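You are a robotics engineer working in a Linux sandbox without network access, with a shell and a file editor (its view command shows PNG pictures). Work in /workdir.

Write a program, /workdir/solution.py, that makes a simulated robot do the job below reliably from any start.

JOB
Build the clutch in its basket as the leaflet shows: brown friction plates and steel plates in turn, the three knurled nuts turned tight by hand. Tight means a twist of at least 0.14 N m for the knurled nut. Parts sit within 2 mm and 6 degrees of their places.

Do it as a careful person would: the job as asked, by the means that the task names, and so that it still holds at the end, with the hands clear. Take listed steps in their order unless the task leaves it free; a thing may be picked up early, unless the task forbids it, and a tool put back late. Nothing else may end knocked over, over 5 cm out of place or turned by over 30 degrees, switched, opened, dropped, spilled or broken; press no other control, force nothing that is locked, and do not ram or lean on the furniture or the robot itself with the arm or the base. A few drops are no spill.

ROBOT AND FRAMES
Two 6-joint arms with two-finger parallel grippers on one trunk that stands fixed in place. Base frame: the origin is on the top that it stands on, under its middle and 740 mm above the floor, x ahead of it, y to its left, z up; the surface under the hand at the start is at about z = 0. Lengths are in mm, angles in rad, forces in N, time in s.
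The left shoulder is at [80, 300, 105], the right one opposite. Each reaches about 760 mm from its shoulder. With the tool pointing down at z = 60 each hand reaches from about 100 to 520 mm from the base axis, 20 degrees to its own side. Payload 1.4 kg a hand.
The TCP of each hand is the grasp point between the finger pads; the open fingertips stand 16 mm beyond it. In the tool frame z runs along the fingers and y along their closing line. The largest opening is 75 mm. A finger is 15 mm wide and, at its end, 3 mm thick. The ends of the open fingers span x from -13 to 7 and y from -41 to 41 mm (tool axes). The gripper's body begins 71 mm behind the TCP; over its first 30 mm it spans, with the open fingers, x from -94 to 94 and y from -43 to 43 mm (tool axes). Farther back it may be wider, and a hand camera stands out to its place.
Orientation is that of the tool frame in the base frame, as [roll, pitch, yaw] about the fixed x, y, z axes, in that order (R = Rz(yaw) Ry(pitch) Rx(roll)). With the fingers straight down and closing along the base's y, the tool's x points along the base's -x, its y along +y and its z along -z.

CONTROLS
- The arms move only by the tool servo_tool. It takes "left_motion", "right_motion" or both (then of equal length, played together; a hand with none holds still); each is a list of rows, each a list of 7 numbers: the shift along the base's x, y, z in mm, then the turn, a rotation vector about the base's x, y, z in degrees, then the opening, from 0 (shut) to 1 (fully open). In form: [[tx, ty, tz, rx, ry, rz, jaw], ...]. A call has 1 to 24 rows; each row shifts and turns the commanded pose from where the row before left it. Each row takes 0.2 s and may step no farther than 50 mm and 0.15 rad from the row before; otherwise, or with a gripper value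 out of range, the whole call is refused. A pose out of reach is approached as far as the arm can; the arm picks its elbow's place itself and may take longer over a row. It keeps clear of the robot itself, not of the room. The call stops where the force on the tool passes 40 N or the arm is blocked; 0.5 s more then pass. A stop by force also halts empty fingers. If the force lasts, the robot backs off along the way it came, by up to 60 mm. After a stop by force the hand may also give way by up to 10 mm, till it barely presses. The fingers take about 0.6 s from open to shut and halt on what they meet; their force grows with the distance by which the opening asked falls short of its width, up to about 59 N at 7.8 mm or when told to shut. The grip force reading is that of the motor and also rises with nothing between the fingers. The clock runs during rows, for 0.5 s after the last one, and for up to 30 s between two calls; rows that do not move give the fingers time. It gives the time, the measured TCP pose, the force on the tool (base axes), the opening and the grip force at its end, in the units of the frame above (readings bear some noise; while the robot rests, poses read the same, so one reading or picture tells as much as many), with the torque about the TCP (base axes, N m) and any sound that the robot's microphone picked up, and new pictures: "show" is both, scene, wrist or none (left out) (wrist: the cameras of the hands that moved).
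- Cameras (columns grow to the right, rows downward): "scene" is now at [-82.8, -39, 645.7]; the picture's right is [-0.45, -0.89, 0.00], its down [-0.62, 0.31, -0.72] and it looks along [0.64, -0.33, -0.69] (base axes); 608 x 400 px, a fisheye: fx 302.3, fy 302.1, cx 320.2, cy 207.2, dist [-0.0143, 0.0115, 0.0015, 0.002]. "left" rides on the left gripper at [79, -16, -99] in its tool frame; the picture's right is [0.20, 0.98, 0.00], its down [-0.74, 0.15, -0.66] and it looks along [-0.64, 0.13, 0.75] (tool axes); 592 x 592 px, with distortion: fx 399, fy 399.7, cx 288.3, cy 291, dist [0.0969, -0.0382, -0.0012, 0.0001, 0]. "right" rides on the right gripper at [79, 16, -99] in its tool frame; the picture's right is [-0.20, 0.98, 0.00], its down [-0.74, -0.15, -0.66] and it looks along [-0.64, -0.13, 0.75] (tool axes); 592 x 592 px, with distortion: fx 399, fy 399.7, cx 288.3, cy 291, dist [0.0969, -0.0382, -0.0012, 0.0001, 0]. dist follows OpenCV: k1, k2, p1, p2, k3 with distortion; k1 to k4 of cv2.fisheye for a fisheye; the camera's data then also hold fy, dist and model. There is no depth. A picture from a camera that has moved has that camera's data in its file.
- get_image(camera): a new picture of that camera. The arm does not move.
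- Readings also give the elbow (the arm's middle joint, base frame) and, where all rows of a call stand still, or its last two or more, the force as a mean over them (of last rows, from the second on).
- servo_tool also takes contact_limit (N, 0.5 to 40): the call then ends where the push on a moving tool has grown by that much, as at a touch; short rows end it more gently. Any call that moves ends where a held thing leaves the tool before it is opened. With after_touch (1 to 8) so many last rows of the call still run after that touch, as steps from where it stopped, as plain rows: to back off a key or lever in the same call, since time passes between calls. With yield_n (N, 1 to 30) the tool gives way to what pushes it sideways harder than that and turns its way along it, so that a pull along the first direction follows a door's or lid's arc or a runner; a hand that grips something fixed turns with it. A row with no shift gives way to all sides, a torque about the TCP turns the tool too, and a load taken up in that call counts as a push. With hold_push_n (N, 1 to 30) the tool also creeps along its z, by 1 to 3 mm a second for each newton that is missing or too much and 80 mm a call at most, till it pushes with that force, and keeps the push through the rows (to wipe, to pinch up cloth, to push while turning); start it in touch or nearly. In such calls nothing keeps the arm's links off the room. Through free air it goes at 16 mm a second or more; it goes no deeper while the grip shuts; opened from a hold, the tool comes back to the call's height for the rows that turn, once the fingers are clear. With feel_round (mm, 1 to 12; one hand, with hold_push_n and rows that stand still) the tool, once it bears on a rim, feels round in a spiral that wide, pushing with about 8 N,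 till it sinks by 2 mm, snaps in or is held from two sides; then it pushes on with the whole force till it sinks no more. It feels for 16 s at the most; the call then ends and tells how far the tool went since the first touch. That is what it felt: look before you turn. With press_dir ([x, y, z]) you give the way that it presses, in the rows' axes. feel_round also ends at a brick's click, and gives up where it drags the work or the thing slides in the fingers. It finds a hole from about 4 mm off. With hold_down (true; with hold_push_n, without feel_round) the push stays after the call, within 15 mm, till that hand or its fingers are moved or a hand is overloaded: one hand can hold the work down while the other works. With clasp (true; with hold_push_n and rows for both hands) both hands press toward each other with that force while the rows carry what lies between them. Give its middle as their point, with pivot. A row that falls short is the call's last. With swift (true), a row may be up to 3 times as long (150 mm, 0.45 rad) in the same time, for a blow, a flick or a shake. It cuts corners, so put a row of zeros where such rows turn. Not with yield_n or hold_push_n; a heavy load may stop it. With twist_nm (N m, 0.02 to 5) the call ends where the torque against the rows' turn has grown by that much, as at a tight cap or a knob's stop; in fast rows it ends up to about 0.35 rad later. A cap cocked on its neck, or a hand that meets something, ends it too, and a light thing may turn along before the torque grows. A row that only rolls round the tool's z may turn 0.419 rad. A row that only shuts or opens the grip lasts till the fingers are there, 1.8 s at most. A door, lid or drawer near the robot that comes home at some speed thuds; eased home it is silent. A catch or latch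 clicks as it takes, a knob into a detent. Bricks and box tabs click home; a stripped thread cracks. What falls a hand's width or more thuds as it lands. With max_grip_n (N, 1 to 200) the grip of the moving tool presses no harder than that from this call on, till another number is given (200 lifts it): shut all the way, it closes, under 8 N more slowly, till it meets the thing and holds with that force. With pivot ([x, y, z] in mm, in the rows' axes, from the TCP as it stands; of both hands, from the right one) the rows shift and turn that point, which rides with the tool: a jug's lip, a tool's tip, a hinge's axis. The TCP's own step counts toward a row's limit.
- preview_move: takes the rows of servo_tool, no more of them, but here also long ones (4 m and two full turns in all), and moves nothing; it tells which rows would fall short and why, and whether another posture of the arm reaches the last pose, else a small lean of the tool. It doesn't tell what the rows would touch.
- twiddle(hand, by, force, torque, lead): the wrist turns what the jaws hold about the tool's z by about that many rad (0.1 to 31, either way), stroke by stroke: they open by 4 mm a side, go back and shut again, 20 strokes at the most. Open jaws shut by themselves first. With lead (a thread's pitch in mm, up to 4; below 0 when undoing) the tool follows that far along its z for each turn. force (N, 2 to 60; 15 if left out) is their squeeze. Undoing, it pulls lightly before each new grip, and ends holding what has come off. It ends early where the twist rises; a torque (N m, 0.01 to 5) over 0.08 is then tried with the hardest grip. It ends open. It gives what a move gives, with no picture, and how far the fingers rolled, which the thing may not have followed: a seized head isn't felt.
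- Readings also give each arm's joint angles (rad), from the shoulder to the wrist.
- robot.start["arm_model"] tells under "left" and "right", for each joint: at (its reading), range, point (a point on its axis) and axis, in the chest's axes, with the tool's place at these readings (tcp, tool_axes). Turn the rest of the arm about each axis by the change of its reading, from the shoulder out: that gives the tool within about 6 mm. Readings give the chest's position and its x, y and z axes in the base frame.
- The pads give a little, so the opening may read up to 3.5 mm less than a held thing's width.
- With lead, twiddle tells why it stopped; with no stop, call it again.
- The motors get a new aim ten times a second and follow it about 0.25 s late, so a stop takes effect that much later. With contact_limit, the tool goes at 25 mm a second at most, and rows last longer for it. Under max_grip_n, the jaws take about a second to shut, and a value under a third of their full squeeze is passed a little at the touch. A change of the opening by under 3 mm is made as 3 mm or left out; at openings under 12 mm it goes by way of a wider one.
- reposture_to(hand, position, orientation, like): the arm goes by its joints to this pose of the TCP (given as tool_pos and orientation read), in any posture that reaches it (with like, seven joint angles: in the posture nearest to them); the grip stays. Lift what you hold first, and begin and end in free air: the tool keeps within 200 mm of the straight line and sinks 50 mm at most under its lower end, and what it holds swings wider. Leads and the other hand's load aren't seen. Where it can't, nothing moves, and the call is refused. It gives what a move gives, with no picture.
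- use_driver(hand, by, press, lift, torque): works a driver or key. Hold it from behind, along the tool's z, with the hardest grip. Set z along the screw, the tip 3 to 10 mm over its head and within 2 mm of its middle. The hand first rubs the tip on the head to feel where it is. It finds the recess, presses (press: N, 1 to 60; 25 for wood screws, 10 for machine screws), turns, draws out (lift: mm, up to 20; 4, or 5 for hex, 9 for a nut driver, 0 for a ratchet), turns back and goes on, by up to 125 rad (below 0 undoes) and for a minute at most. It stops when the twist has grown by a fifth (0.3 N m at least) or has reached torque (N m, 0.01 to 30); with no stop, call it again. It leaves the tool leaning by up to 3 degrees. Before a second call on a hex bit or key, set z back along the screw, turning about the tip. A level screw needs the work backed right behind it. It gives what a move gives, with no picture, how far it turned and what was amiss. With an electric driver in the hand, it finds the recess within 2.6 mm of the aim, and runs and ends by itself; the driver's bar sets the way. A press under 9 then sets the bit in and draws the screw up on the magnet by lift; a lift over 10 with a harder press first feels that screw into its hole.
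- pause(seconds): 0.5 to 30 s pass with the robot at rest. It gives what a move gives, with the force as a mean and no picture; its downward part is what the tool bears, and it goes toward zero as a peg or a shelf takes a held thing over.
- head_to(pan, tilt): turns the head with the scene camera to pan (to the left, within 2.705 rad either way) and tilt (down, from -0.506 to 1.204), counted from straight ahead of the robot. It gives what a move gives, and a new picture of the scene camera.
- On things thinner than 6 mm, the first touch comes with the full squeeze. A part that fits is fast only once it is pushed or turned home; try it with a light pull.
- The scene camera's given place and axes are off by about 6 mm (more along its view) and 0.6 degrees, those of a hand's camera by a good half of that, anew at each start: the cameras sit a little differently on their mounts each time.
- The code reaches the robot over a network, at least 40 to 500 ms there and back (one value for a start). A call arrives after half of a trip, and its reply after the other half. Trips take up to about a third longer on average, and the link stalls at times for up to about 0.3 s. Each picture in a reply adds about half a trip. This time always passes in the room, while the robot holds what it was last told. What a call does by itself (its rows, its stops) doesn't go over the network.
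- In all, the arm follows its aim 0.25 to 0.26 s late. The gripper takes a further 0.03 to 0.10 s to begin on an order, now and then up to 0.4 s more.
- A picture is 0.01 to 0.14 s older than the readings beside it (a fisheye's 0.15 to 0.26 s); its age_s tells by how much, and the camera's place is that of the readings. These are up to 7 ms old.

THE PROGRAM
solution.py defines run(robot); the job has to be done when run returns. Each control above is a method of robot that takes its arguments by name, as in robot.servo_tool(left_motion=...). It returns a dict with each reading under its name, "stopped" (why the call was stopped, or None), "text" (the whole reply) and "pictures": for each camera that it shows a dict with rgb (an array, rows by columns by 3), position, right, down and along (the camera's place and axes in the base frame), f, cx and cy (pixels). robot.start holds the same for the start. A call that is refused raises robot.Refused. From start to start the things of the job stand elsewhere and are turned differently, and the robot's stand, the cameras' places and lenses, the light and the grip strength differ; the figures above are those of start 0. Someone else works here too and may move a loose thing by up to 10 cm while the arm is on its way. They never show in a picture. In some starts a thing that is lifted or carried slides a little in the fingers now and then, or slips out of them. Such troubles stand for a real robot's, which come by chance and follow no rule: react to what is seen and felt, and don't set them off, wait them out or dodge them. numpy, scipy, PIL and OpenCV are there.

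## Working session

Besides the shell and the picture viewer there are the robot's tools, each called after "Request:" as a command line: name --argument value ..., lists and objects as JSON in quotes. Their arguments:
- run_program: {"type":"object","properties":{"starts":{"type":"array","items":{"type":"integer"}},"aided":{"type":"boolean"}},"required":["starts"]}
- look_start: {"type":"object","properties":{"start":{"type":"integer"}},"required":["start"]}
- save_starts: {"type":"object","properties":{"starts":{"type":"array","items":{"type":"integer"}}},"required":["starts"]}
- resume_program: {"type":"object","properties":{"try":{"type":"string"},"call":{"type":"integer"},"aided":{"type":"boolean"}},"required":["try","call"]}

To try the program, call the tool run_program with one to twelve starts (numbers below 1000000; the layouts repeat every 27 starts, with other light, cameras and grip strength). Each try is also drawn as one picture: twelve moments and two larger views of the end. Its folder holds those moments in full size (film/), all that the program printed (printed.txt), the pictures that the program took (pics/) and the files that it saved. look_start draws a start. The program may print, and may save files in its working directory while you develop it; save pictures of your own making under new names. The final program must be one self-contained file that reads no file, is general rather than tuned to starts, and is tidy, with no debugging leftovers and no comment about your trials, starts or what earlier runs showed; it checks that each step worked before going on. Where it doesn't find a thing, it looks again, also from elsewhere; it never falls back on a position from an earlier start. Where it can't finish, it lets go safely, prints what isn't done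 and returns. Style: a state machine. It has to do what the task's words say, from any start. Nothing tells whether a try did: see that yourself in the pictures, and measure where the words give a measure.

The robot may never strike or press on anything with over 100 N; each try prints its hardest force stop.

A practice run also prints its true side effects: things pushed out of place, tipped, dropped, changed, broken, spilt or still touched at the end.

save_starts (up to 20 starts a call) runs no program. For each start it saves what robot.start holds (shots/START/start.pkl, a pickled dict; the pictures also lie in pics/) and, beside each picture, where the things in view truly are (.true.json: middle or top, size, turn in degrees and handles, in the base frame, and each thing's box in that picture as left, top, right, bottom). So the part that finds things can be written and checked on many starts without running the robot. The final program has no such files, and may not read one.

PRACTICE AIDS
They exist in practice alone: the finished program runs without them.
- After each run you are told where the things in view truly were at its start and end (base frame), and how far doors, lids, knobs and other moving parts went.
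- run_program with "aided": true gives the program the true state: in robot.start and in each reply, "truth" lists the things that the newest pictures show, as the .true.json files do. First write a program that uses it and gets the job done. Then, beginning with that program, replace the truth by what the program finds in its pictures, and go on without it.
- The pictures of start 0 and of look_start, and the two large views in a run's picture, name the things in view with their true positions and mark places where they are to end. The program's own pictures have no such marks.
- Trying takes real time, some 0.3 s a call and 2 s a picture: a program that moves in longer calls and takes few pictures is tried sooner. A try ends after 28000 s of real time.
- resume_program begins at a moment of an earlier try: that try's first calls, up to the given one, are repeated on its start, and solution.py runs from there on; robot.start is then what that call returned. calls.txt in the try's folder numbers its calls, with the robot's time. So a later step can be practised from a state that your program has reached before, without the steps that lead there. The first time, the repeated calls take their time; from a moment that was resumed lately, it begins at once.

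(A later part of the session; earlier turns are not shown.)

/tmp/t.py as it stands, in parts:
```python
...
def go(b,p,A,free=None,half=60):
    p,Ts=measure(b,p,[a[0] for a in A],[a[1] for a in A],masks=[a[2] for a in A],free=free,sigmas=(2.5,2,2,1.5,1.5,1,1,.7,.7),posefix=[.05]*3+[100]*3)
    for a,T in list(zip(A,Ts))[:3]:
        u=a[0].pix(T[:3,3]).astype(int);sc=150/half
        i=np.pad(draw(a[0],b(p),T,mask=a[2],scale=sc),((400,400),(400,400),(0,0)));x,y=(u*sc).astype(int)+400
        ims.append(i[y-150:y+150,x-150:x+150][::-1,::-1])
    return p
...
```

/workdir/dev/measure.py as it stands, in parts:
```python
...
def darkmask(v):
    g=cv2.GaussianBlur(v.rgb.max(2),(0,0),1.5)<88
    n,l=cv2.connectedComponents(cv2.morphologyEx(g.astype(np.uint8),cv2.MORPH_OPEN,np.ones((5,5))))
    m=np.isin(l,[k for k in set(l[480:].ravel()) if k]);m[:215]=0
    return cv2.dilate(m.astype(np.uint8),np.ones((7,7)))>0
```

View /tmp/a.png

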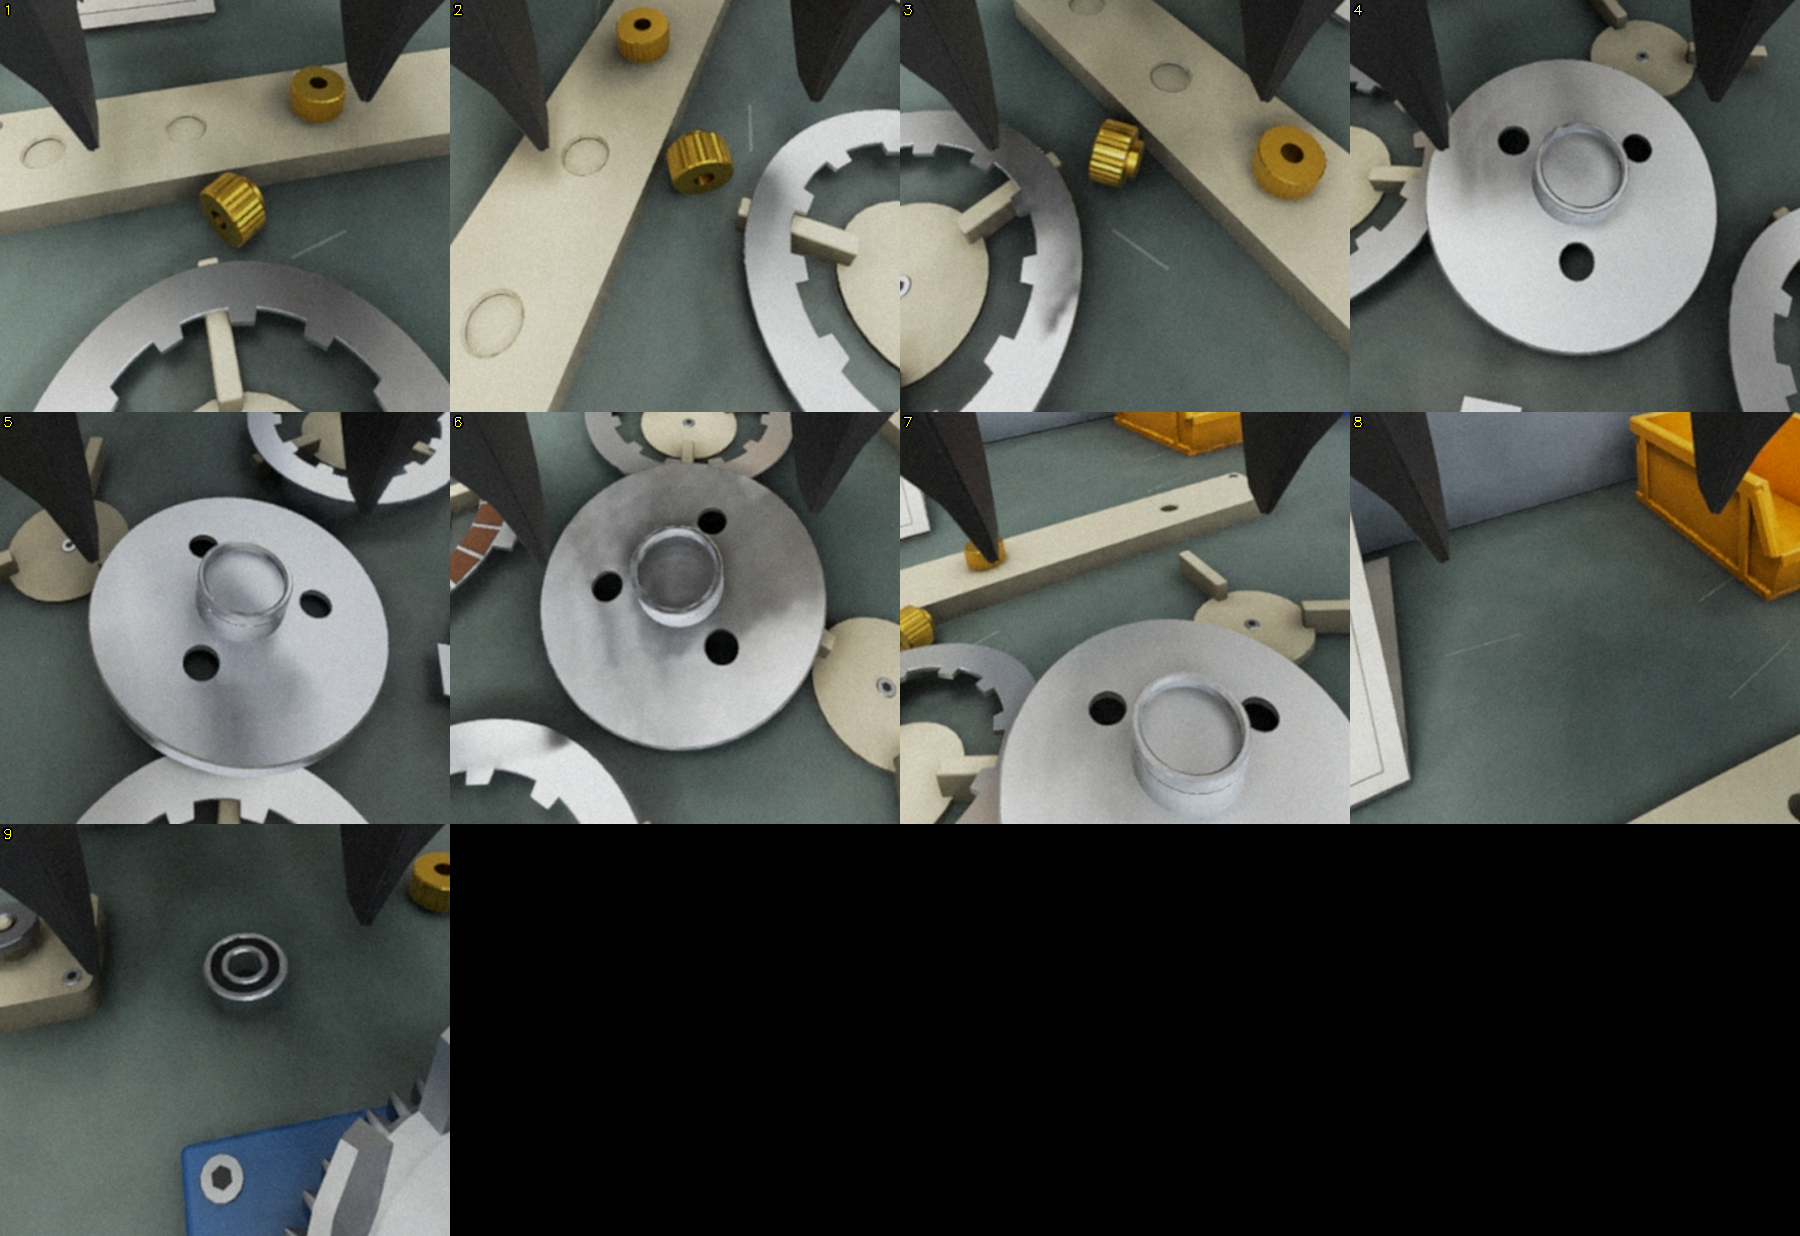

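```bash
cd /workdir; ls; ls dev runs; cat dev/kin.py dev/cam.py
```

```text
dev
pics
runs
shots
solution.py
start0
dev:
__pycache__
cal.pkl
cam.py
kin.py
kin0.py
ls.py
m_basket.py
m_cal.py
m_finger.py
m_plates.py
measure.py
p4.pkl
shape.py
sheet.py

runs:
002_start1
004_start1
005_start1
006_start1
007_start1
007_start28
007_start55
008_start9
import numpy as np
from scipy.spatial.transform import Rotation as Ro
DOWN=np.diag([-1.,1,-1])
SIDE={'left':1,'right':-1}
LO=np.array([-2.583,-1.536,0.035,-1.536,0.035,-2.059]);HI=np.array([3.019,2.059,3.054,1.536,3.107,2.059])
def rx(a):c,s=np.cos(a),np.sin(a);return np.array([[1,0,0],[0,c,-s],[0,s,c]])
def ry(a):c,s=np.cos(a),np.sin(a);return np.array([[c,0,s],[0,1,0],[-s,0,c]])
def rz(a):c,s=np.cos(a),np.sin(a);return np.array([[c,-s,0],[s,c,0],[0,0,1]])
def rpy(R): return [float(v) for v in Ro.from_matrix(R).as_euler('xyz')]
def from_rpy(e): return Ro.from_euler('xyz',e).as_matrix()
def rotvec(R): return Ro.from_matrix(R).as_rotvec()
def rot(v): return Ro.from_rotvec(v).as_matrix()
def fk(h,q):
    s=-SIDE[h]
    R=rz(s*q[0]);p=np.array([60.,300*SIDE[h],105])+R@[20,0,0]
    R=R@ry(q[1]);p=p+R@[0,0,264]
    R=R@ry(q[2]);p=p+R@[-60,0,245]
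    R=R@ry(q[3]);p=p+R@[0,0,74]
    R=R@rx(s*(q[4]-np.pi/2))@rz(s*q[5])
    return p+R@[44,0,166.3],R
def ik(h,p,R):
    s=-SIDE[h]
    c=np.asarray(p,float)-R@[44,0,166.3]-[60,300*SIDE[h],105]
    az=np.arctan2(c[1],c[0]);L=rz(-az)@R
    q5=-np.arcsin(np.clip(L[1,2],-1,1));pitch=np.arctan2(L[0,2],L[2,2])%(2*np.pi)
    M=rx(-q5)@ry(-pitch)@L;q6=np.arctan2(M[1,0],M[0,0])
    u=np.hypot(c[0],c[1])-20-74*np.sin(pitch);v=c[2]-74*np.cos(pitch)
    l2=np.hypot(60,245);d=np.hypot(u,v)
    k=(d*d-264**2-l2**2)/(2*264*l2)
    if abs(k)>1: return None
    e=np.arccos(k);q2=np.arctan2(u,v)-np.arctan2(l2*np.sin(e),264+l2*np.cos(e));q3=e+np.arctan2(60,245)
    return np.array([s*az,q2,q3,pitch-q2-q3,np.pi/2+s*q5,s*q6])
def ok(q,m=0.03): return q is not None and np.all(q>LO+m) and np.all(q<HI-m)
def tool(h,p,pitch=0,roll=0,lean=0):
    az=np.arctan2(p[1]-300*SIDE[h],p[0]-60)
    return rz(az)@ry(-np.radians(pitch))@rx(np.radians(lean))@rz(np.radians(roll))@DOWN
import numpy as np,cv2
class View:
    def __init__(s,pic):
        s.rgb=pic['rgb'];s.p=np.array(pic['position'],float)
        u,_,vt=np.linalg.svd(np.array([pic['right'],pic['down'],pic['along']],float).T);s.R=u@vt
        s.f=np.array([pic['f'],pic.get('fy',pic['f'])]);s.c=np.array([pic['cx'],pic['cy']])
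        s.k=np.array(pic['dist'],float);s.fish=pic['model']=='fisheye'
    def pix(s,X):
        k=s.k
        if s.fish:
            r=np.hypot(X[...,0],X[...,1])+1e-9;t=np.arctan2(r,X[...,2]);t2=t*t
            return X[...,:2]*(t*(1+t2*(k[0]+t2*(k[1]+t2*(k[2]+t2*k[3]))))/r)[...,None]*s.f+s.c
        z=np.maximum(X[...,2],1e-3);x=X[...,0]/z;y=X[...,1]/z;r2=np.minimum(x*x+y*y,1.6)
        g=1+r2*(k[0]+r2*(k[1]+r2*k[4]))
        return np.stack([x*g+2*k[2]*x*y+k[3]*(r2+2*x*x),y*g+k[2]*(r2+2*y*y)+2*k[3]*x*y],-1)*s.f+s.c
    def project(s,P): return s.pix((np.asarray(P,float)-s.p)@s.R)
    def rays(s,uv):
        uv=np.asarray(uv,float);K=np.array([[s.f[0],0,s.c[0]],[0,s.f[1],s.c[1]],[0,0,1]])
        f=cv2.fisheye.undistortPoints if s.fish else cv2.undistortPoints
        n=f(uv.reshape(-1,1,2),K,s.k).reshape(uv.shape)
        d=np.concatenate([n,np.ones(n.shape[:-1]+(1,))],-1)
        return d/np.linalg.norm(d,axis=-1,keepdims=True)
    def onplane(s,uv,z):
        d=s.rays(uv)@s.R.T
        return s.p+d*((z-s.p[2])/d[...,2])[...,None]
    def top(s,c,z,half,res):
        g=np.arange(-half,half+1e-6,res)
        X,Y=np.meshgrid(c[0]-g,c[1]-g,indexing='ij')
        uv=s.project(np.stack([X,Y,X*0+z],-1)).astype(np.float32)
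        return cv2.remap(s.rgb,uv[...,0],uv[...,1],cv2.INTER_CUBIC)
```

```bash
cd /workdir; cat dev/shape.py dev/measure.py; cat solution.py
```

```text
import numpy as np,cv2
from scipy.spatial import ConvexHull
from kin import rot,rotvec,rz,rx,ry
def unit(v):
    v=np.asarray(v,float);return v/(np.linalg.norm(v,axis=-1,keepdims=True)+1e-12)
def pose(R=None,p=(0,0,0)):
    T=np.eye(4);T[:3,3]=p
    if R is not None:T[:3,:3]=R
    return T
inv=np.linalg.inv
def apply(T,P): return np.asarray(P,float)@T[:3,:3].T+T[:3,3]
class Shape:
    def __init__(s,step=1.5):
        s.step=step;s.pts=np.zeros((0,3));s.tan=np.zeros((0,3));s.cones=np.zeros((0,7));s.blocks=[];s.tag=np.zeros(0,int)
    def _add(s,p,t): s.pts=np.vstack([s.pts,p]);s.tan=np.vstack([s.tan,t])
    def circle(s,r,z,at=(0,0),arc=(0,360)):
        a0,a1=np.radians(arc);n=max(4,int(max(r,3)*(a1-a0)/s.step));a=a0+(np.arange(n)+.5)*(a1-a0)/n
        s._add(np.c_[at[0]+r*np.cos(a),at[1]+r*np.sin(a),a*0+z],np.c_[-np.sin(a),np.cos(a),a*0]);return s
    def line(s,a,b):
        a,b=np.array(a,float),np.array(b,float);n=max(1,int(np.linalg.norm(b-a)/s.step+.37))
        s._add(a+np.outer((np.arange(n)+.5)/n,b-a),np.tile(unit(b-a),(n,1)));return s
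    def lathe(s,profile,at=(0,0),rims=None,sides=True):
        for k,(r,z) in enumerate(profile):
            if r>0 and (rims is None or k in rims): s.circle(r,z,at)
        s.cones=np.vstack([s.cones]+[[*at,*a,*b,sides] for a,b in zip(profile,profile[1:])]);return s
    def block(s,corners,edges=()):
        corners=np.array(corners,float)
        s.blocks.append(np.unique(ConvexHull(corners).equations.round(3),axis=0))
        for path in edges:
            for a,b in zip(path,path[1:]): s.line(corners[a],corners[b])
        return s
    def outline(s,eye):
        P,T=[s.pts],[s.tan]
        for x,y,r0,z0,r1,z1,sides in s.cones:
            if not sides or z1-z0<1.4: continue
            e=eye[:2]-(x,y);k=(r0+(r1-r0)*(eye[2]-z0)/(z1-z0))/(np.hypot(*e)+1e-9)
            if abs(k)>=1: continue
            n=max(1,int((z1-z0)/s.step+.37));t=((np.arange(n)+.5)/n)[:,None]
            for a in np.arctan2(e[1],e[0])+np.array([-1,1])*np.arccos(k):
                A,B=(np.array([x+(r+.02)*np.cos(a),y+(r+.02)*np.sin(a),z]) for r,z in((r0,z0),(r1,z1)))
                P.append(A+t*(B-A));T.append(np.tile(unit(B-A),(n,1)))
        return np.vstack(P),np.vstack(T)
    def hides(s,eye,P,grow=-0.15):
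        D=eye-P;L=np.linalg.norm(D,axis=1);D=D/L[:,None];hid=np.zeros(len(P),bool)
        with np.errstate(all='ignore'):
            for x,y,r0,z0,r1,z1,_ in s.cones:
                X,Y=P[:,0]-x,P[:,1]-y
                if abs(z1-z0)<1e-3:
                    t=(z0-P[:,2])/D[:,2];r=np.hypot(X+t*D[:,0],Y+t*D[:,1])
                    hid|=(t>.5)&(t<L)&(r>min(r0,r1))&(r<max(r0,r1));continue
                k=(r1-r0)/(z1-z0);r=r0+k*(P[:,2]-z0);w=k*D[:,2]
                a=D[:,0]**2+D[:,1]**2-w*w;b=X*D[:,0]+Y*D[:,1]-r*w;q=np.sqrt(b*b-a*(X*X+Y*Y-r*r))
                for t in((-b+q)/a,(-b-q)/a):
                    z=P[:,2]+t*D[:,2];hid|=(t>.5)&(t<L)&(z>min(z0,z1))&(z<max(z0,z1))
            for E in s.blocks:
                d=D@E[:,:3].T;t=-(P@E[:,:3].T+E[:,3]-grow)/np.where(np.abs(d)<1e-9,1e-9,d)
                hid|=np.maximum(np.where(d<0,t,0).max(1),0)<np.minimum(np.where(d>=0,t,1e9).min(1),L)
        return hid
def prep(view):
    if not hasattr(view,'soft'):
        g=np.sqrt(view.rgb.astype(np.float32)+12)*22
        view.soft=cv2.GaussianBlur(g,(0,0),0.7)
    return view.soft
def sample(img,uv):
    uv=uv.astype(np.float32)
    return cv2.remap(img,uv[...,0],uv[...,1],cv2.INTER_LINEAR,borderMode=cv2.BORDER_REPLICATE)
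def visible(view,shape,T,others=(),mask=None):
    eye=inv(T)[:3,3];P,D=shape.outline(eye);X=apply(T,P);uv=view.pix(X)
    h,w=view.rgb.shape[:2]
    ok=(X[:,2]>20)&(uv[:,0]>3)&(uv[:,0]<w-4)&(uv[:,1]>3)&(uv[:,1]<h-4)
    if mask is not None: ok[ok]=~mask[uv[ok,1].astype(int),uv[ok,0].astype(int)]
    ok[ok]=~shape.hides(eye,P[ok])
    for o,To in others:
        Ti=inv(To);ok[ok]=~o.hides(Ti[:3,3],apply(Ti,X[ok]),0.5)
    t=view.pix(X+0.2*D@T[:3,:3].T)-uv;n=unit(t)[:,::-1]*[1,-1]
    ok&=np.linalg.norm(t,axis=1)*X[:,2]>0.06*view.f[0]
    return P[ok],uv[ok],n[ok],np.flatnonzero(ok)
def profiles(view,uv,n,reach):
    s=np.arange(-reach-.5,reach+.6,.5);t=n[:,::-1]*[1,-1];img=prep(view)
    base=uv[:,None]+s[None,:,None]*n[:,None]
    a,b,c=(sample(img,base+k*1.2*t[:,None]) for k in(-1,0,1))
    m=(a+b+c)/3;g=np.linalg.norm(m[:,2:]-m[:,:-2],axis=-1)
    across=np.linalg.norm(c-a,axis=-1)[:,1:-1]/2.4
    return s[1:-1],np.maximum(g-across,0)
def candidates(view,uv,n,reach,keep=4):
    s,g=profiles(view,uv,n,reach)
    l,m,r=g[:,:-2],g[:,1:-1],g[:,2:]
    peak=np.where((m>l)&(m>=r)&(m>3),m,0)
    at=s[1:-1]+.25*(l-r)/np.minimum(l-2*m+r,-1e-6)*(peak>0)
    k=np.argsort(-peak,1)[:,:keep];peak=np.take_along_axis(peak,k,1)
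    return np.take_along_axis(at,k,1),peak/(peak+12)
def jac(view,T,P,n):
    A=P@T[:3,:3].T;X=A+T[:3,3];uv=view.pix(X)
    G=np.stack([((view.pix(X+e*.01)-uv)*n).sum(1)*100 for e in np.eye(3)],1)
    return np.c_[G,np.cross(A,G)]
def nudge(T,d):
    return pose(rot(d[3:])@T[:3,:3],T[:3,3]+d[:3])
def assign(at,w,shift,sig):
    k=w*np.exp(-.5*((at-shift[:,None])/sig)**2);tot=k.sum(1)
    return (k*at).sum(1)/(tot+1e-9),tot/(tot+.25)
def fit(view,shape,T,info=None,T0=None,others=(),mask=None,sigmas=(4,2.5,1.5,1,.7)):
    if info is None: info=np.diag([1e-3]*3+[10.]*3)
    if T0 is None:T0=T
    for sig in sigmas:
        P,uv,n,idx=visible(view,shape,T,others,mask)
        if len(P)<8: return T,0,0
        at,w=candidates(view,uv,n,int(2.5*sig+2));J=jac(view,T,P,n);d=np.zeros(6)
        off=np.r_[T[:3,3]-T0[:3,3],rotvec(T[:3,:3]@T0[:3,:3].T)]
        for _ in range(8):
            goal,wt=assign(at,w,J@d,sig);W=wt/(sig*sig*2)
            d=np.linalg.solve(J.T@(J*W[:,None])+info,J.T@(W*goal)-info@off)
        T=nudge(T,d)
    return T,float(wt.mean()),len(P)
def draw(view,shape,T,img=None,scale=2,col=(0,255,0),others=(),mask=None):
    if img is None: img=cv2.resize(view.rgb,None,fx=scale,fy=scale,interpolation=cv2.INTER_CUBIC)
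    P,uv,n,_=visible(view,shape,T,others,mask)
    for u in (uv+.5)*scale-.5: cv2.circle(img,(int(u[0]*16),int(u[1]*16)),14,col,-1,cv2.LINE_AA,4)
    return img
def oriented(view,blur):
    key='ori%g'%blur
    if not hasattr(view,key):
        img=prep(view);gx=cv2.Sobel(img,-1,1,0)/8;gy=cv2.Sobel(img,-1,0,1)/8
        xx,yy,xy=(gx*gx).sum(2),(gy*gy).sum(2),(gx*gy).sum(2);m=np.sqrt(xx+yy)+1e-6
        w=m/(m+8)/(m*m)*(m>2)
        setattr(view,key,cv2.GaussianBlur(np.dstack([(xx-yy)*w,2*xy*w]),(0,0),blur))
    return getattr(view,key)
def slide(view,shape,T,reach,others=(),mask=None,blur=1.5):
    """best picture shift (camera turn) for the shape"""
    P,uv,n,_=visible(view,shape,T,others,mask)
    if len(P)<8:return 0,T
    O=np.pad(oriented(view,blur),((reach,reach),(reach,reach),(0,0)))
    c,s=n[:,0]**2-n[:,1]**2,2*n[:,0]*n[:,1];u=uv.round().astype(int);lo=u.min(0);hi=u.max(0)+1
    K=np.zeros((hi[1]-lo[1],hi[0]-lo[0],2),np.float32);np.add.at(K,(u[:,1]-lo[1],u[:,0]-lo[0]),np.c_[c,s])
    S=cv2.matchTemplate(O[lo[1]:hi[1]+2*reach,lo[0]:hi[0]+2*reach],K,cv2.TM_CCORR)/len(P)
    j,i=np.unravel_index(S.argmax(),S.shape);m=uv.mean(0)
    a,b=view.rays(np.array([m,m+[i-reach,j-reach]]))
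    return S.max(),pose(rot(np.cross(a,b)))@T
def merge(*parts):
    s=Shape()
    for o,T in parts:
        s._add(apply(T,o.pts),o.tan@T[:3,:3].T)
        c=o.cones.copy();c[:,:2]=c[:,:2]@T[:2,:2].T+T[:2,3];c[:,[3,5]]+=T[2,3];s.cones=np.vstack([s.cones,c])
        s.blocks+=[E@inv(T) for E in o.blocks]
    return s
from shape import *
def measure(build,par,views,Ts,free=None,sigmas=(4,3,2,1.5,1,.8,.7),masks=None,posefix=None,verbose=True,others=None):
    par=dict(par);free=[k for k in (free or par)];Ts=list(Ts);n=len(free);m=len(views)
    for sig in sigmas:
        S=build(par);Sp=[build({**par,k:par[k]+1e-3}) for k in free]
        rows=[]
        for i,(v,T) in enumerate(zip(views,Ts)):
            P,uv,nn,idx=visible(v,S,T,others=others[i] if others else (),mask=masks[i] if masks else None)
            at,w=candidates(v,uv,nn,int(2.5*sig+2));J=np.zeros((len(P),n+6*m));J[:,n+6*i:n+6*i+6]=jac(v,T,P,nn)
            eye=inv(T)[:3,3];N=len(S.outline(eye)[0])
            for j,s in enumerate(Sp):
                Q=s.outline(eye)[0]
                if len(Q)==N: J[:,j]=np.clip(((v.pix(apply(T,Q[idx]))-uv)*nn).sum(1)*1e3,-20,20)
            rows.append((J,at,w))
        J,at,w=(np.vstack([r[k] for r in rows]) for k in range(3));d=np.zeros(n+6*m)
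        info=np.diag([0.3]*n+(list(posefix) if posefix is not None else [1e-3]*3+[10.]*3)*m)
        for _ in range(10):
            goal,wt=assign(at,w,J@d,sig);W=wt/(2*sig*sig)
            d=np.linalg.solve(J.T@(J*W[:,None])+info,J.T@(W*goal))
        for j,k in enumerate(free): par[k]+=d[j]
        Ts=[nudge(T,d[n+6*i:n+6*i+6]) for i,T in enumerate(Ts)]
    if verbose: print('score %.3f'%wt.mean(),{k:round(float(v),2) for k,v in par.items()})
    return par,Ts
def darkmask(v):
    g=cv2.GaussianBlur(v.rgb.max(2),(0,0),1.5)<88
    n,l=cv2.connectedComponents(cv2.morphologyEx(g.astype(np.uint8),cv2.MORPH_OPEN,np.ones((5,5))))
    m=np.isin(l,[k for k in set(l[480:].ravel()) if k]);m[:215]=0
    return cv2.dilate(m.astype(np.uint8),np.ones((7,7)))>0
import sys;sys.path.insert(0,'/workdir/dev')
from kin import *
import pickle
def run(robot):
    log=[dict(tag='start',r=robot.start)]
    def go(h,p,pitch=0,roll=0,lean=0,tag='',cam=None,R=None):
        if R is None: R=tool(h,p,pitch,roll,lean)
        try:
            r=robot.reposture_to(hand=h,position=[float(v) for v in p],orientation=rpy(R))
        except robot.Refused as e: print('refused',tag,p,e);return False
        if tag: log.append(dict(tag=tag,h=h,r=robot.pause(seconds=.5),g=robot.get_image(camera=h)))
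    go('right',[395,-276,60],10,0,tag='nut')
    go('right',[395,-276,50],0,-60,tag='nut')
    go('right',[395,-276,50],0,60,tag='nut')
    go('right',[395,-296,150],15,0)
    go('right',[272,-346,75],0,0,tag='pp')
    go('right',[272,-346,75],0,-90,tag='pp')
    go('right',[272,-346,75],0,90,tag='pp')
    go('right',[290,-346,90],30,0,tag='pp')
    go('right',[395,-296,150],15,0)
    go('right',[450,-360,150],25,0,tag='x')
    go('right',[400,-80,160],25,0)
    go('right',[404,-56,45],10,-30,tag='bear')
    go('right',[400,-80,160],25,0)
    for pan,tilt in((-.5,1.),):
        log.append(dict(tag='scene',r=robot.head_to(pan=pan,tilt=tilt)))
    pickle.dump(log,open('log.pkl','wb'))
```

```bash
cd /workdir; cat /tmp/t.py; cat dev/m_cal.py; cat dev/m_basket.py dev/m_plates.py dev/m_finger.py; cat dev/ls.py dev/sheet.py
```

```text
exec(open('/workdir/dev/m_plates.py').read())
from kin import *
L9=pickle.load(open('/workdir/runs/008_start9/log.pkl','rb'));L6=pickle.load(open('/workdir/runs/006_start1/log.pkl','rb'));L5=L
def VV(L,k): return View(L[k]['g']['pictures'][L[k]['h']])
def init(v,S,c,Rs,reach=70):
    m=darkmask(v);best=[]
    for R in Rs:
      for dz in(-10,0,10):
        T=nudge(inv(pose(v.R,v.p))@pose(R,c),np.r_[0,0,dz,0,0,0]);best.append(slide(v,S,T,reach,mask=m,blur=1.5))
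    best.sort(key=lambda b:-b[0])
    T,sc,n=max((fit(v,S,b[1],mask=m,sigmas=(4,3,2.5,2,1.5,1,.7),info=np.diag([1e-2]*3+[20]*3)) for b in best[:6]),key=lambda b:b[1]);print(round(sc,2),n,end='; ');return v,T,m
ims=[]
def go(b,p,A,free=None,half=60):
    p,Ts=measure(b,p,[a[0] for a in A],[a[1] for a in A],masks=[a[2] for a in A],free=free,sigmas=(2.5,2,2,1.5,1.5,1,1,.7,.7),posefix=[.05]*3+[100]*3)
    for a,T in list(zip(A,Ts))[:3]:
        u=a[0].pix(T[:3,3]).astype(int);sc=150/half
        i=np.pad(draw(a[0],b(p),T,mask=a[2],scale=sc),((400,400),(400,400),(0,0)));x,y=(u*sc).astype(int)+400
        ims.append(i[y-150:y+150,x-150:x+150][::-1,::-1])
    return p
def nut(p): return Shape(.8).lathe([(p['h'],-7),(p['c'],-7),(p['c'],p['z']),(10,p['z']),(10,7),(p['h'],7),(p['h'],-7)])
Rs=[rz(np.radians(a))@ry(np.pi/2) for a in range(0,360,15)]
A=[init(VV(L9,k),nut(dict(h=3,c=6.5,z=-3)),(390,-276,10),Rs,50) for k in(1,3,2)]+[init(VV(L6,2),nut(dict(h=3,c=6.5,z=-3)),(433,-170,7),[np.eye(3)])]
go(nut,dict(h=3,c=6.5,z=-3),A,half=45)
def pin(p): return Shape(.8).lathe([(0,-10),(p['s'],-10),(p['s'],p['z0']),(7.5,p['z0']),(7.5,p['z1']),(p['t'],10.5),(0,10.5)],rims=(1,3,5))
pp=dict(s=4.6,z0=-1.5,z1=7.5,t=6)
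A=[init(VV(L6,k),pin(pp),(422,-124,10),[ry(.07)]) for k in(2,0,1)];go(pin,pp,A,half=45)
def bear(p): return Shape(.8).lathe([(p['b'],-5),(13,-5),(13,5),(p['o'],5),(p['i'],5),(p['b'],5),(p['b'],-5)])
pb=dict(b=5,o=11,i=7.3);Rs=[rz(np.radians(a))@ry(.9) for a in range(0,360,20)]
A=[init(VV(L6,k),bear(pb),(329,-207,13),Rs) for k in(4,5)]+[init(VV(L9,9),bear(pb),(404,-56,5),[np.eye(3)])];go(bear,pb,A,half=50)
def spr(p): return Shape(.8).lathe([(p['i'],-14),(p['o'],-14),(p['o'],14),(p['i'],14),(p['i'],-14)],rims=(1,2,3))
A=[init(VV(L6,3),spr(dict(i=5.7,o=8.5)),(408,-48,14),[np.eye(3)])];go(spr,dict(i=5.7,o=8.5),A,['i'],half=50)
def ret(p): return Shape(.8).lathe([(p['i'],-2),(10,-2),(10,2),(p['c'],2),(p['i'],1),(p['i'],-2)],rims=(1,2,3))
A=[init(VV(L5,21),ret(dict(i=3.3,c=4.5)),c,[np.eye(3)],25) for c in((425,65,22),(425,115,22))];go(ret,dict(i=3.3,c=4.5),A,['c'],half=50)
pq=dict(pz=-4,pb=15.5,pi=13.2,pf=4,ph=5.8,pa=0,pR=26.5)
Rs=[rot([x,y,0])@rz(np.radians(a)) for a in range(0,120,15) for x,y in((0,0),(.17,0),(-.17,0),(0,.17),(0,-.17))]
A=[init(VV(L9,k),press(pq),(272,-346,19),Rs,50) for k in(5,4,6)]+[init(VV(L5,k),press(pq),(320,-481,17),Rs) for k in(15,16)];go(press,pq,A,[k for k in pq if k!='pa'],half=130)
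sheet(ims,6)
exec(open('/workdir/dev/m_basket.py').read().split('Pz=')[0])
exec(open('/workdir/dev/m_plates.py').read())
exec(open('/workdir/dev/m_finger.py').read())
par,Td=pickle.load(open('/workdir/dev/p4.pkl','rb'))
ps=dict(sr=38.5,sph=0,sw=3.65,sw2=3.25,st=35,dr=24,dz=3,ds=3,aw=3,a0=20,a1=55)
pf=dict(fr=38.5,fo=50.3,fi=39,fw=7.75,ft=57.5,fz=1.5,fph=0.9,fg=0)
pg={'xa': -4.98, 'xb': 7.0, 'zt': 16.0, 'y0': 0.0, 't0': 2.82, 'xa1': -27.6, 'xb1': 6.63, 'z1': -10.49, 'y1': 0.69, 't1': 7.7, 'xa2': -50.14, 'xb2': 6.9, 'y2': 2.42, 't2': 17.61}
def yaw(a,x,y,z): return pose(rz(np.radians(a+90)),(x-290,y+100,z))
racks=Shape()
for sg in(1,-1): racks.block([(x,sg*y,z) for z in(12,0) for x,y in((113,90),(157,90),(157,390),(113,390))],[(0,1,2,3,0)])
KIT=merge((build(par),pose()),(racks,pose()),(steel(ps),yaw(-86,180,-405,13)),(steel(ps),yaw(-70,320,-265,13)),(steel(ps),yaw(-78,320,65,13)),(fric(pf),yaw(-108,320,205,13.5)),(fric(pf),yaw(-102,180,205,13.5)),(fric(pf),yaw(-90,180,65,13.5)),(fric(pf),yaw(-96,180,-265,13.5)),*[(stand(ps),yaw(-90,x,y,0)) for x,y in((320,-265),(320,65),(180,65),(180,-265),(320,-405),(320,205),(180,205),(180,-405))])
Wd=pose(None,(290,-100,0))
import sys;sys.path.insert(0,'/workdir/dev')
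from sheet import *;from cam import *;from measure import *
import pickle
np.set_printoptions(precision=2,suppress=True)
L=pickle.load(open('/workdir/runs/005_start1/log.pkl','rb'))
V=lambda k:View(L[k]['g']['pictures'][L[k]['h']])
par=dict(b=67,zb=7,a=60,wr=3.8,zf=24,rfl=51,zfl=27,ri=53.5,ro=58,w=8.5,zt=66,zc=61,rt=56,wt=11.5,rh=33,zh=58,rh2=35.5,zh2=54,rs=39.5,ws=3.5,zs=53,R=27.5,rp=5,zp=86,rst=3,ztop=102,rtop=2.3,km=1.)
def build(p):
    globals().update(p);s=Shape()
    s.block([(x*b,y*b,z) for z in(0,zb) for x,y in((1,1),(1,-1),(-1,-1),(-1,1))],[(4,5,6,7,4)])
    for x in(-a,a):
        for y in(-a,a): s.circle(wr,zb+.3,(x,y))
    s.lathe([(63.5,7),(63.5,19),(58,19),(58,zf),(0,zf)],rims=(),sides=False)
    s.lathe([(rfl,zfl-1),(rfl,zfl),(rh2,zfl),(rh2,zh2),(rh,zh),(0,zh)],rims=(1,3,4),sides=False)
    def ring(r,w,z,sg): 
        t=np.radians(30)-np.arcsin(w/r);return [(r*km*1.,0,z),(r*np.cos(t),sg*r*np.sin(t),z)]
    for k in range(6):
        for sg in(1,-1):
            C=ring(ri,w,zf,sg)+ring(ro,w,zf,sg)+ring(ri,w,zc,sg)+ring(ro,w,zc,sg)+ring(rt,wt,zt,sg)+ring(ro,wt,zt,sg)
            s.block(np.array(C)@rz(k*np.pi/3).T,[(1,5,9,11,7,3),(4,5,7),(8,9),(10,11)])
    for k in range(12):
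        C=[(r,y*ws,z) for z in(zfl,zs) for r in(rh2-1,rs) for y in(-1,1)]+[(rh+1.5,-.6,zh),(rh+1.5,.6,zh),(rh-.5,-.6,zh),(rh-.5,.6,zh)]
        s.block(np.array(C)@rz(np.radians(15+30*k)).T,[(2,6,8),(3,7,9),(6,7),(2,3)])
    for k in range(3):
        at=(rz(k*2*np.pi/3)@[R,0,0])[:2]
        s.lathe([(rp,zh),(rp,zp),(rst,zp+2),(rst,ztop-.7),(rtop,ztop),(0,ztop)],at,rims=(0,1,4))
    return s
Pz=pickle.load(open('/tmp/p.pkl','rb'))
ks=list(Pz);vs=[V(k) for k in ks];Ts=[inv(pose(*Pz[k]))@pose(None,(290,-100,0)) for k in ks]
ms=[darkmask(v) for v in vs]
free=[k for k in par if k not in('ztop','zb','a','zf')]
par,Ts=measure(build,par,vs,Ts,free,sigmas=(4,4,3,3,2,2,1.5,1,.8),masks=ms,posefix=[1]*3+[3e4]*3)
S=build(par)
sheet([draw(v,S,T,mask=m,scale=2.5)[0:700,330:1130][::-1,::-1] for v,T,m in zip(vs,Ts,ms)][:2],2)
pickle.dump((par,dict(zip(ks,Ts))),open('/tmp/p2.pkl','wb'))
import sys;sys.path.insert(0,'/workdir/dev')
from sheet import *;from cam import *;from measure import *
import pickle
np.set_printoptions(precision=2,suppress=True)
L=pickle.load(open('/workdir/runs/005_start1/log.pkl','rb'))
V=lambda k:View(L[k]['g']['pictures'][L[k]['h']])
def steel(p):
    s=Shape().lathe([(51,-1),(51,1),(p['sr'],1),(p['sr'],-1),(51,-1)],rims=(0,1))
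    for k in range(12):
        a=30*k+p['sph'];g=np.degrees(np.arcsin(p['sw']/p['sr']));s.circle(p['sr'],1,arc=(a+g,a+30-g))
        x=np.sqrt(p['sr']**2-p['sw']**2)
        C=[(r,y*w,z) for z in(1,-1) for r,w,y in((x,p['sw'],1),(p['st'],p['sw2'],1),(p['st'],p['sw2'],-1),(x,p['sw'],-1))]
        s.block(np.array(C)@rz(np.radians(a)).T,[(0,1,2,3)])
    return s
def fric(p):
    s=Shape().lathe([(51,-1.5),(51,1.5),(p['fr'],1.5),(p['fr'],-1.5),(51,-1.5)],rims=())
    s.circle(p['fo'],1.5).circle(p['fi'],1.5)
    for k in range(6):
        a=60*k+30;x=np.sqrt(51**2-p['fw']**2)
        C=[(r,y*p['fw'],z) for z in(p['fz'],-p['fz']) for r,y in((x,1),(p['ft'],1),(p['ft'],-1),(x,-1))]
        s.block(np.array(C)@rz(np.radians(a)).T,[(0,1,2,3)])
    for k in range(24):
        R=rz(np.radians(15*k+p['fph']))
        for y in(-1,1): s.line(R@[p['fi'],y*p['fg'],1.5],R@[p['fo'],y*p['fg'],1.5])
    return s
def press(p):
    z=p['pz'];s=Shape().lathe([(0,-10),(51,-10),(51,z),(p['pb'],z),(p['pb'],10),(p['pi'],10),(p['pi'],p['pf']),(0,p['pf'])],rims=(1,2,3,4,5,6))
    for k in range(3): s.circle(p['ph'],z,(rz(k*2*np.pi/3+p['pa']/50)@[p['pR'],0,0])[:2])
    return s
def stand(p):
    s=Shape().lathe([(p['dr'],0),(p['dr'],p['dz']),(0,p['dz'])],rims=(1,))
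    s.circle(p['ds'],p['dz']+.2)
    for k in range(3):
        C=[(r,y*p['aw'],z) for z in(12,0) for r,y in((p['a0'],1),(p['a1'],1),(p['a1'],-1),(p['a0'],-1))]
        s.block(np.array(C)@rz(k*2*np.pi/3).T,[(0,1,2,3,0),(1,5),(2,6)])
    return s
import sys;sys.path.insert(0,'/workdir/dev')
from sheet import *;from cam import *;from measure import *;from kin import *
import pickle
np.set_printoptions(precision=2,suppress=True)
def fing(p,w):
    s=Shape(1.)
    for sg in(1,-1):
        y=lambda t:sg*(w/2+t)
        A=[(p['xa'],y(p['y0']),p['zt']),(p['xb'],y(p['y0']),p['zt']),(p['xb'],y(p['t0']),p['zt']),(p['xa'],y(p['t0']),p['zt'])]
        B=[(p['xa1'],y(p['y1']),p['z1']),(p['xb1'],y(p['y1']),p['z1']),(p['xb1'],y(p['t1']),p['z1']),(p['xa1'],y(p['t1']),p['z1'])]
        C=[(p['xa2'],y(p['y2']),-35),(p['xb2'],y(p['y2']),-35),(p['xb2'],y(p['t2']),-35),(p['xa2'],y(p['t2']),-35)]
        s.block(A+B,[(4,0,1,2,6)]).block(B+C,[(0,4),(2,6)])
    return s
def mount(v,r,h): return inv(pose(from_rpy(r[h+'_orientation']),r[h+'_tool_pos']))@pose(v.R,v.p)
import json,glob,pickle,sys
for s in map(int,sys.argv[1:]):
    T=json.load(open(f'shots/{s}/pics/000_scene.true.json'))['things']
    d=pickle.load(open(f'shots/{s}/start.pkl','rb'))
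    print('==',s,d['left_tool_pos'],d['right_tool_pos'],d['head pan, tilt'],d['pictures']['scene']['position'], len(T))
    for t in sorted(T,key=lambda t:t['name']):
        print('   ',t['name'],t['centre'],t['size'],'yaw',t['yaw'],'tilt',t['tilt'],t['foot_top_z'],{k:v for k,v in t.items() if k not in('name','centre','size','yaw','tilt','foot_top_z','box')} or '')
import numpy as np,cv2
def sheet(ims,cols,out='/tmp/a.png',scale=1,labels=None):
    ims=[cv2.resize(np.ascontiguousarray(i),None,fx=scale,fy=scale,interpolation=cv2.INTER_CUBIC if scale>1 else cv2.INTER_AREA) for i in ims]
    h=max(i.shape[0] for i in ims);w=max(i.shape[1] for i in ims)
    W=np.zeros((h*((len(ims)+cols-1)//cols),w*cols,3),np.uint8)
    for k,i in enumerate(ims):
        if i.ndim==2:i=np.dstack([i]*3)
        i=i.copy()
        if labels: cv2.putText(i,str(labels[k]),(3,14),0,0.45,(0,0,0),3);cv2.putText(i,str(labels[k]),(3,14),0,0.45,(255,255,0),1)
        W[(k//cols)*h:(k//cols)*h+i.shape[0],(k%cols)*w:(k%cols)*w+i.shape[1]]=i
    cv2.imwrite(out,W[:,:,::-1])
```

View /workdir/start0/pics/000_scene.png

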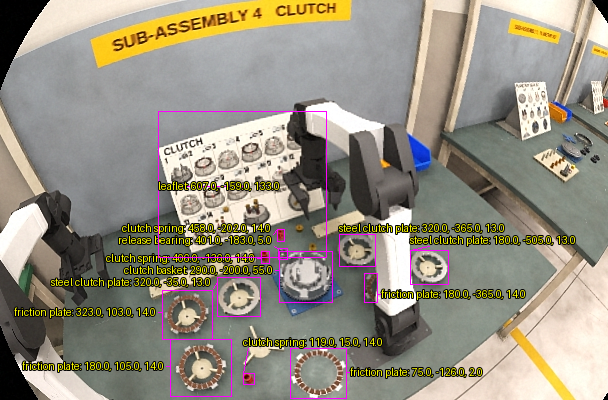

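```bash
cd /workdir/dev; cp /tmp/t.py m_small.py; python - <<'E'
s=open('m_small.py').read()
s=s.replace("for k in(2,0,1)];go(pin","for k in(2,1)];go(pin")
s=s.replace("m=darkmask(v);best=[]","m=darkmask(v);m[:300]=False;best=[]")
open('m_small.py','w').write(s)
E
python m_small.py
```

```text
0.55 190; 0.55 210; 0.52 187; 0.68 166; score 0.611 {'h': 3.28, 'c': 6.1, 'z': -3.62}
0.55 124; 0.55 125; score 0.547 {'s': 6.45, 'z0': -0.96, 'z1': 8.75, 't': 6.0}
0.6 356; 0.66 382; 0.59 375; score 0.634 {'b': 5.16, 'o': 10.74, 'i': 7.37}
0.61 211; score 0.614 {'i': 5.98, 'o': 8.5}
0.63 160; 0.67 160; score 0.659 {'i': 3.3, 'c': 2.55}
0.57 552; 0.58 524; 0.58 522; 0.63 475; 0.57 496; score 0.616 {'pz': -3.93, 'pb': 15.71, 'pi': 14.36, 'pf': 4.56, 'ph': 5.53, 'pa': 0.0, 'pR': 26.61}
```

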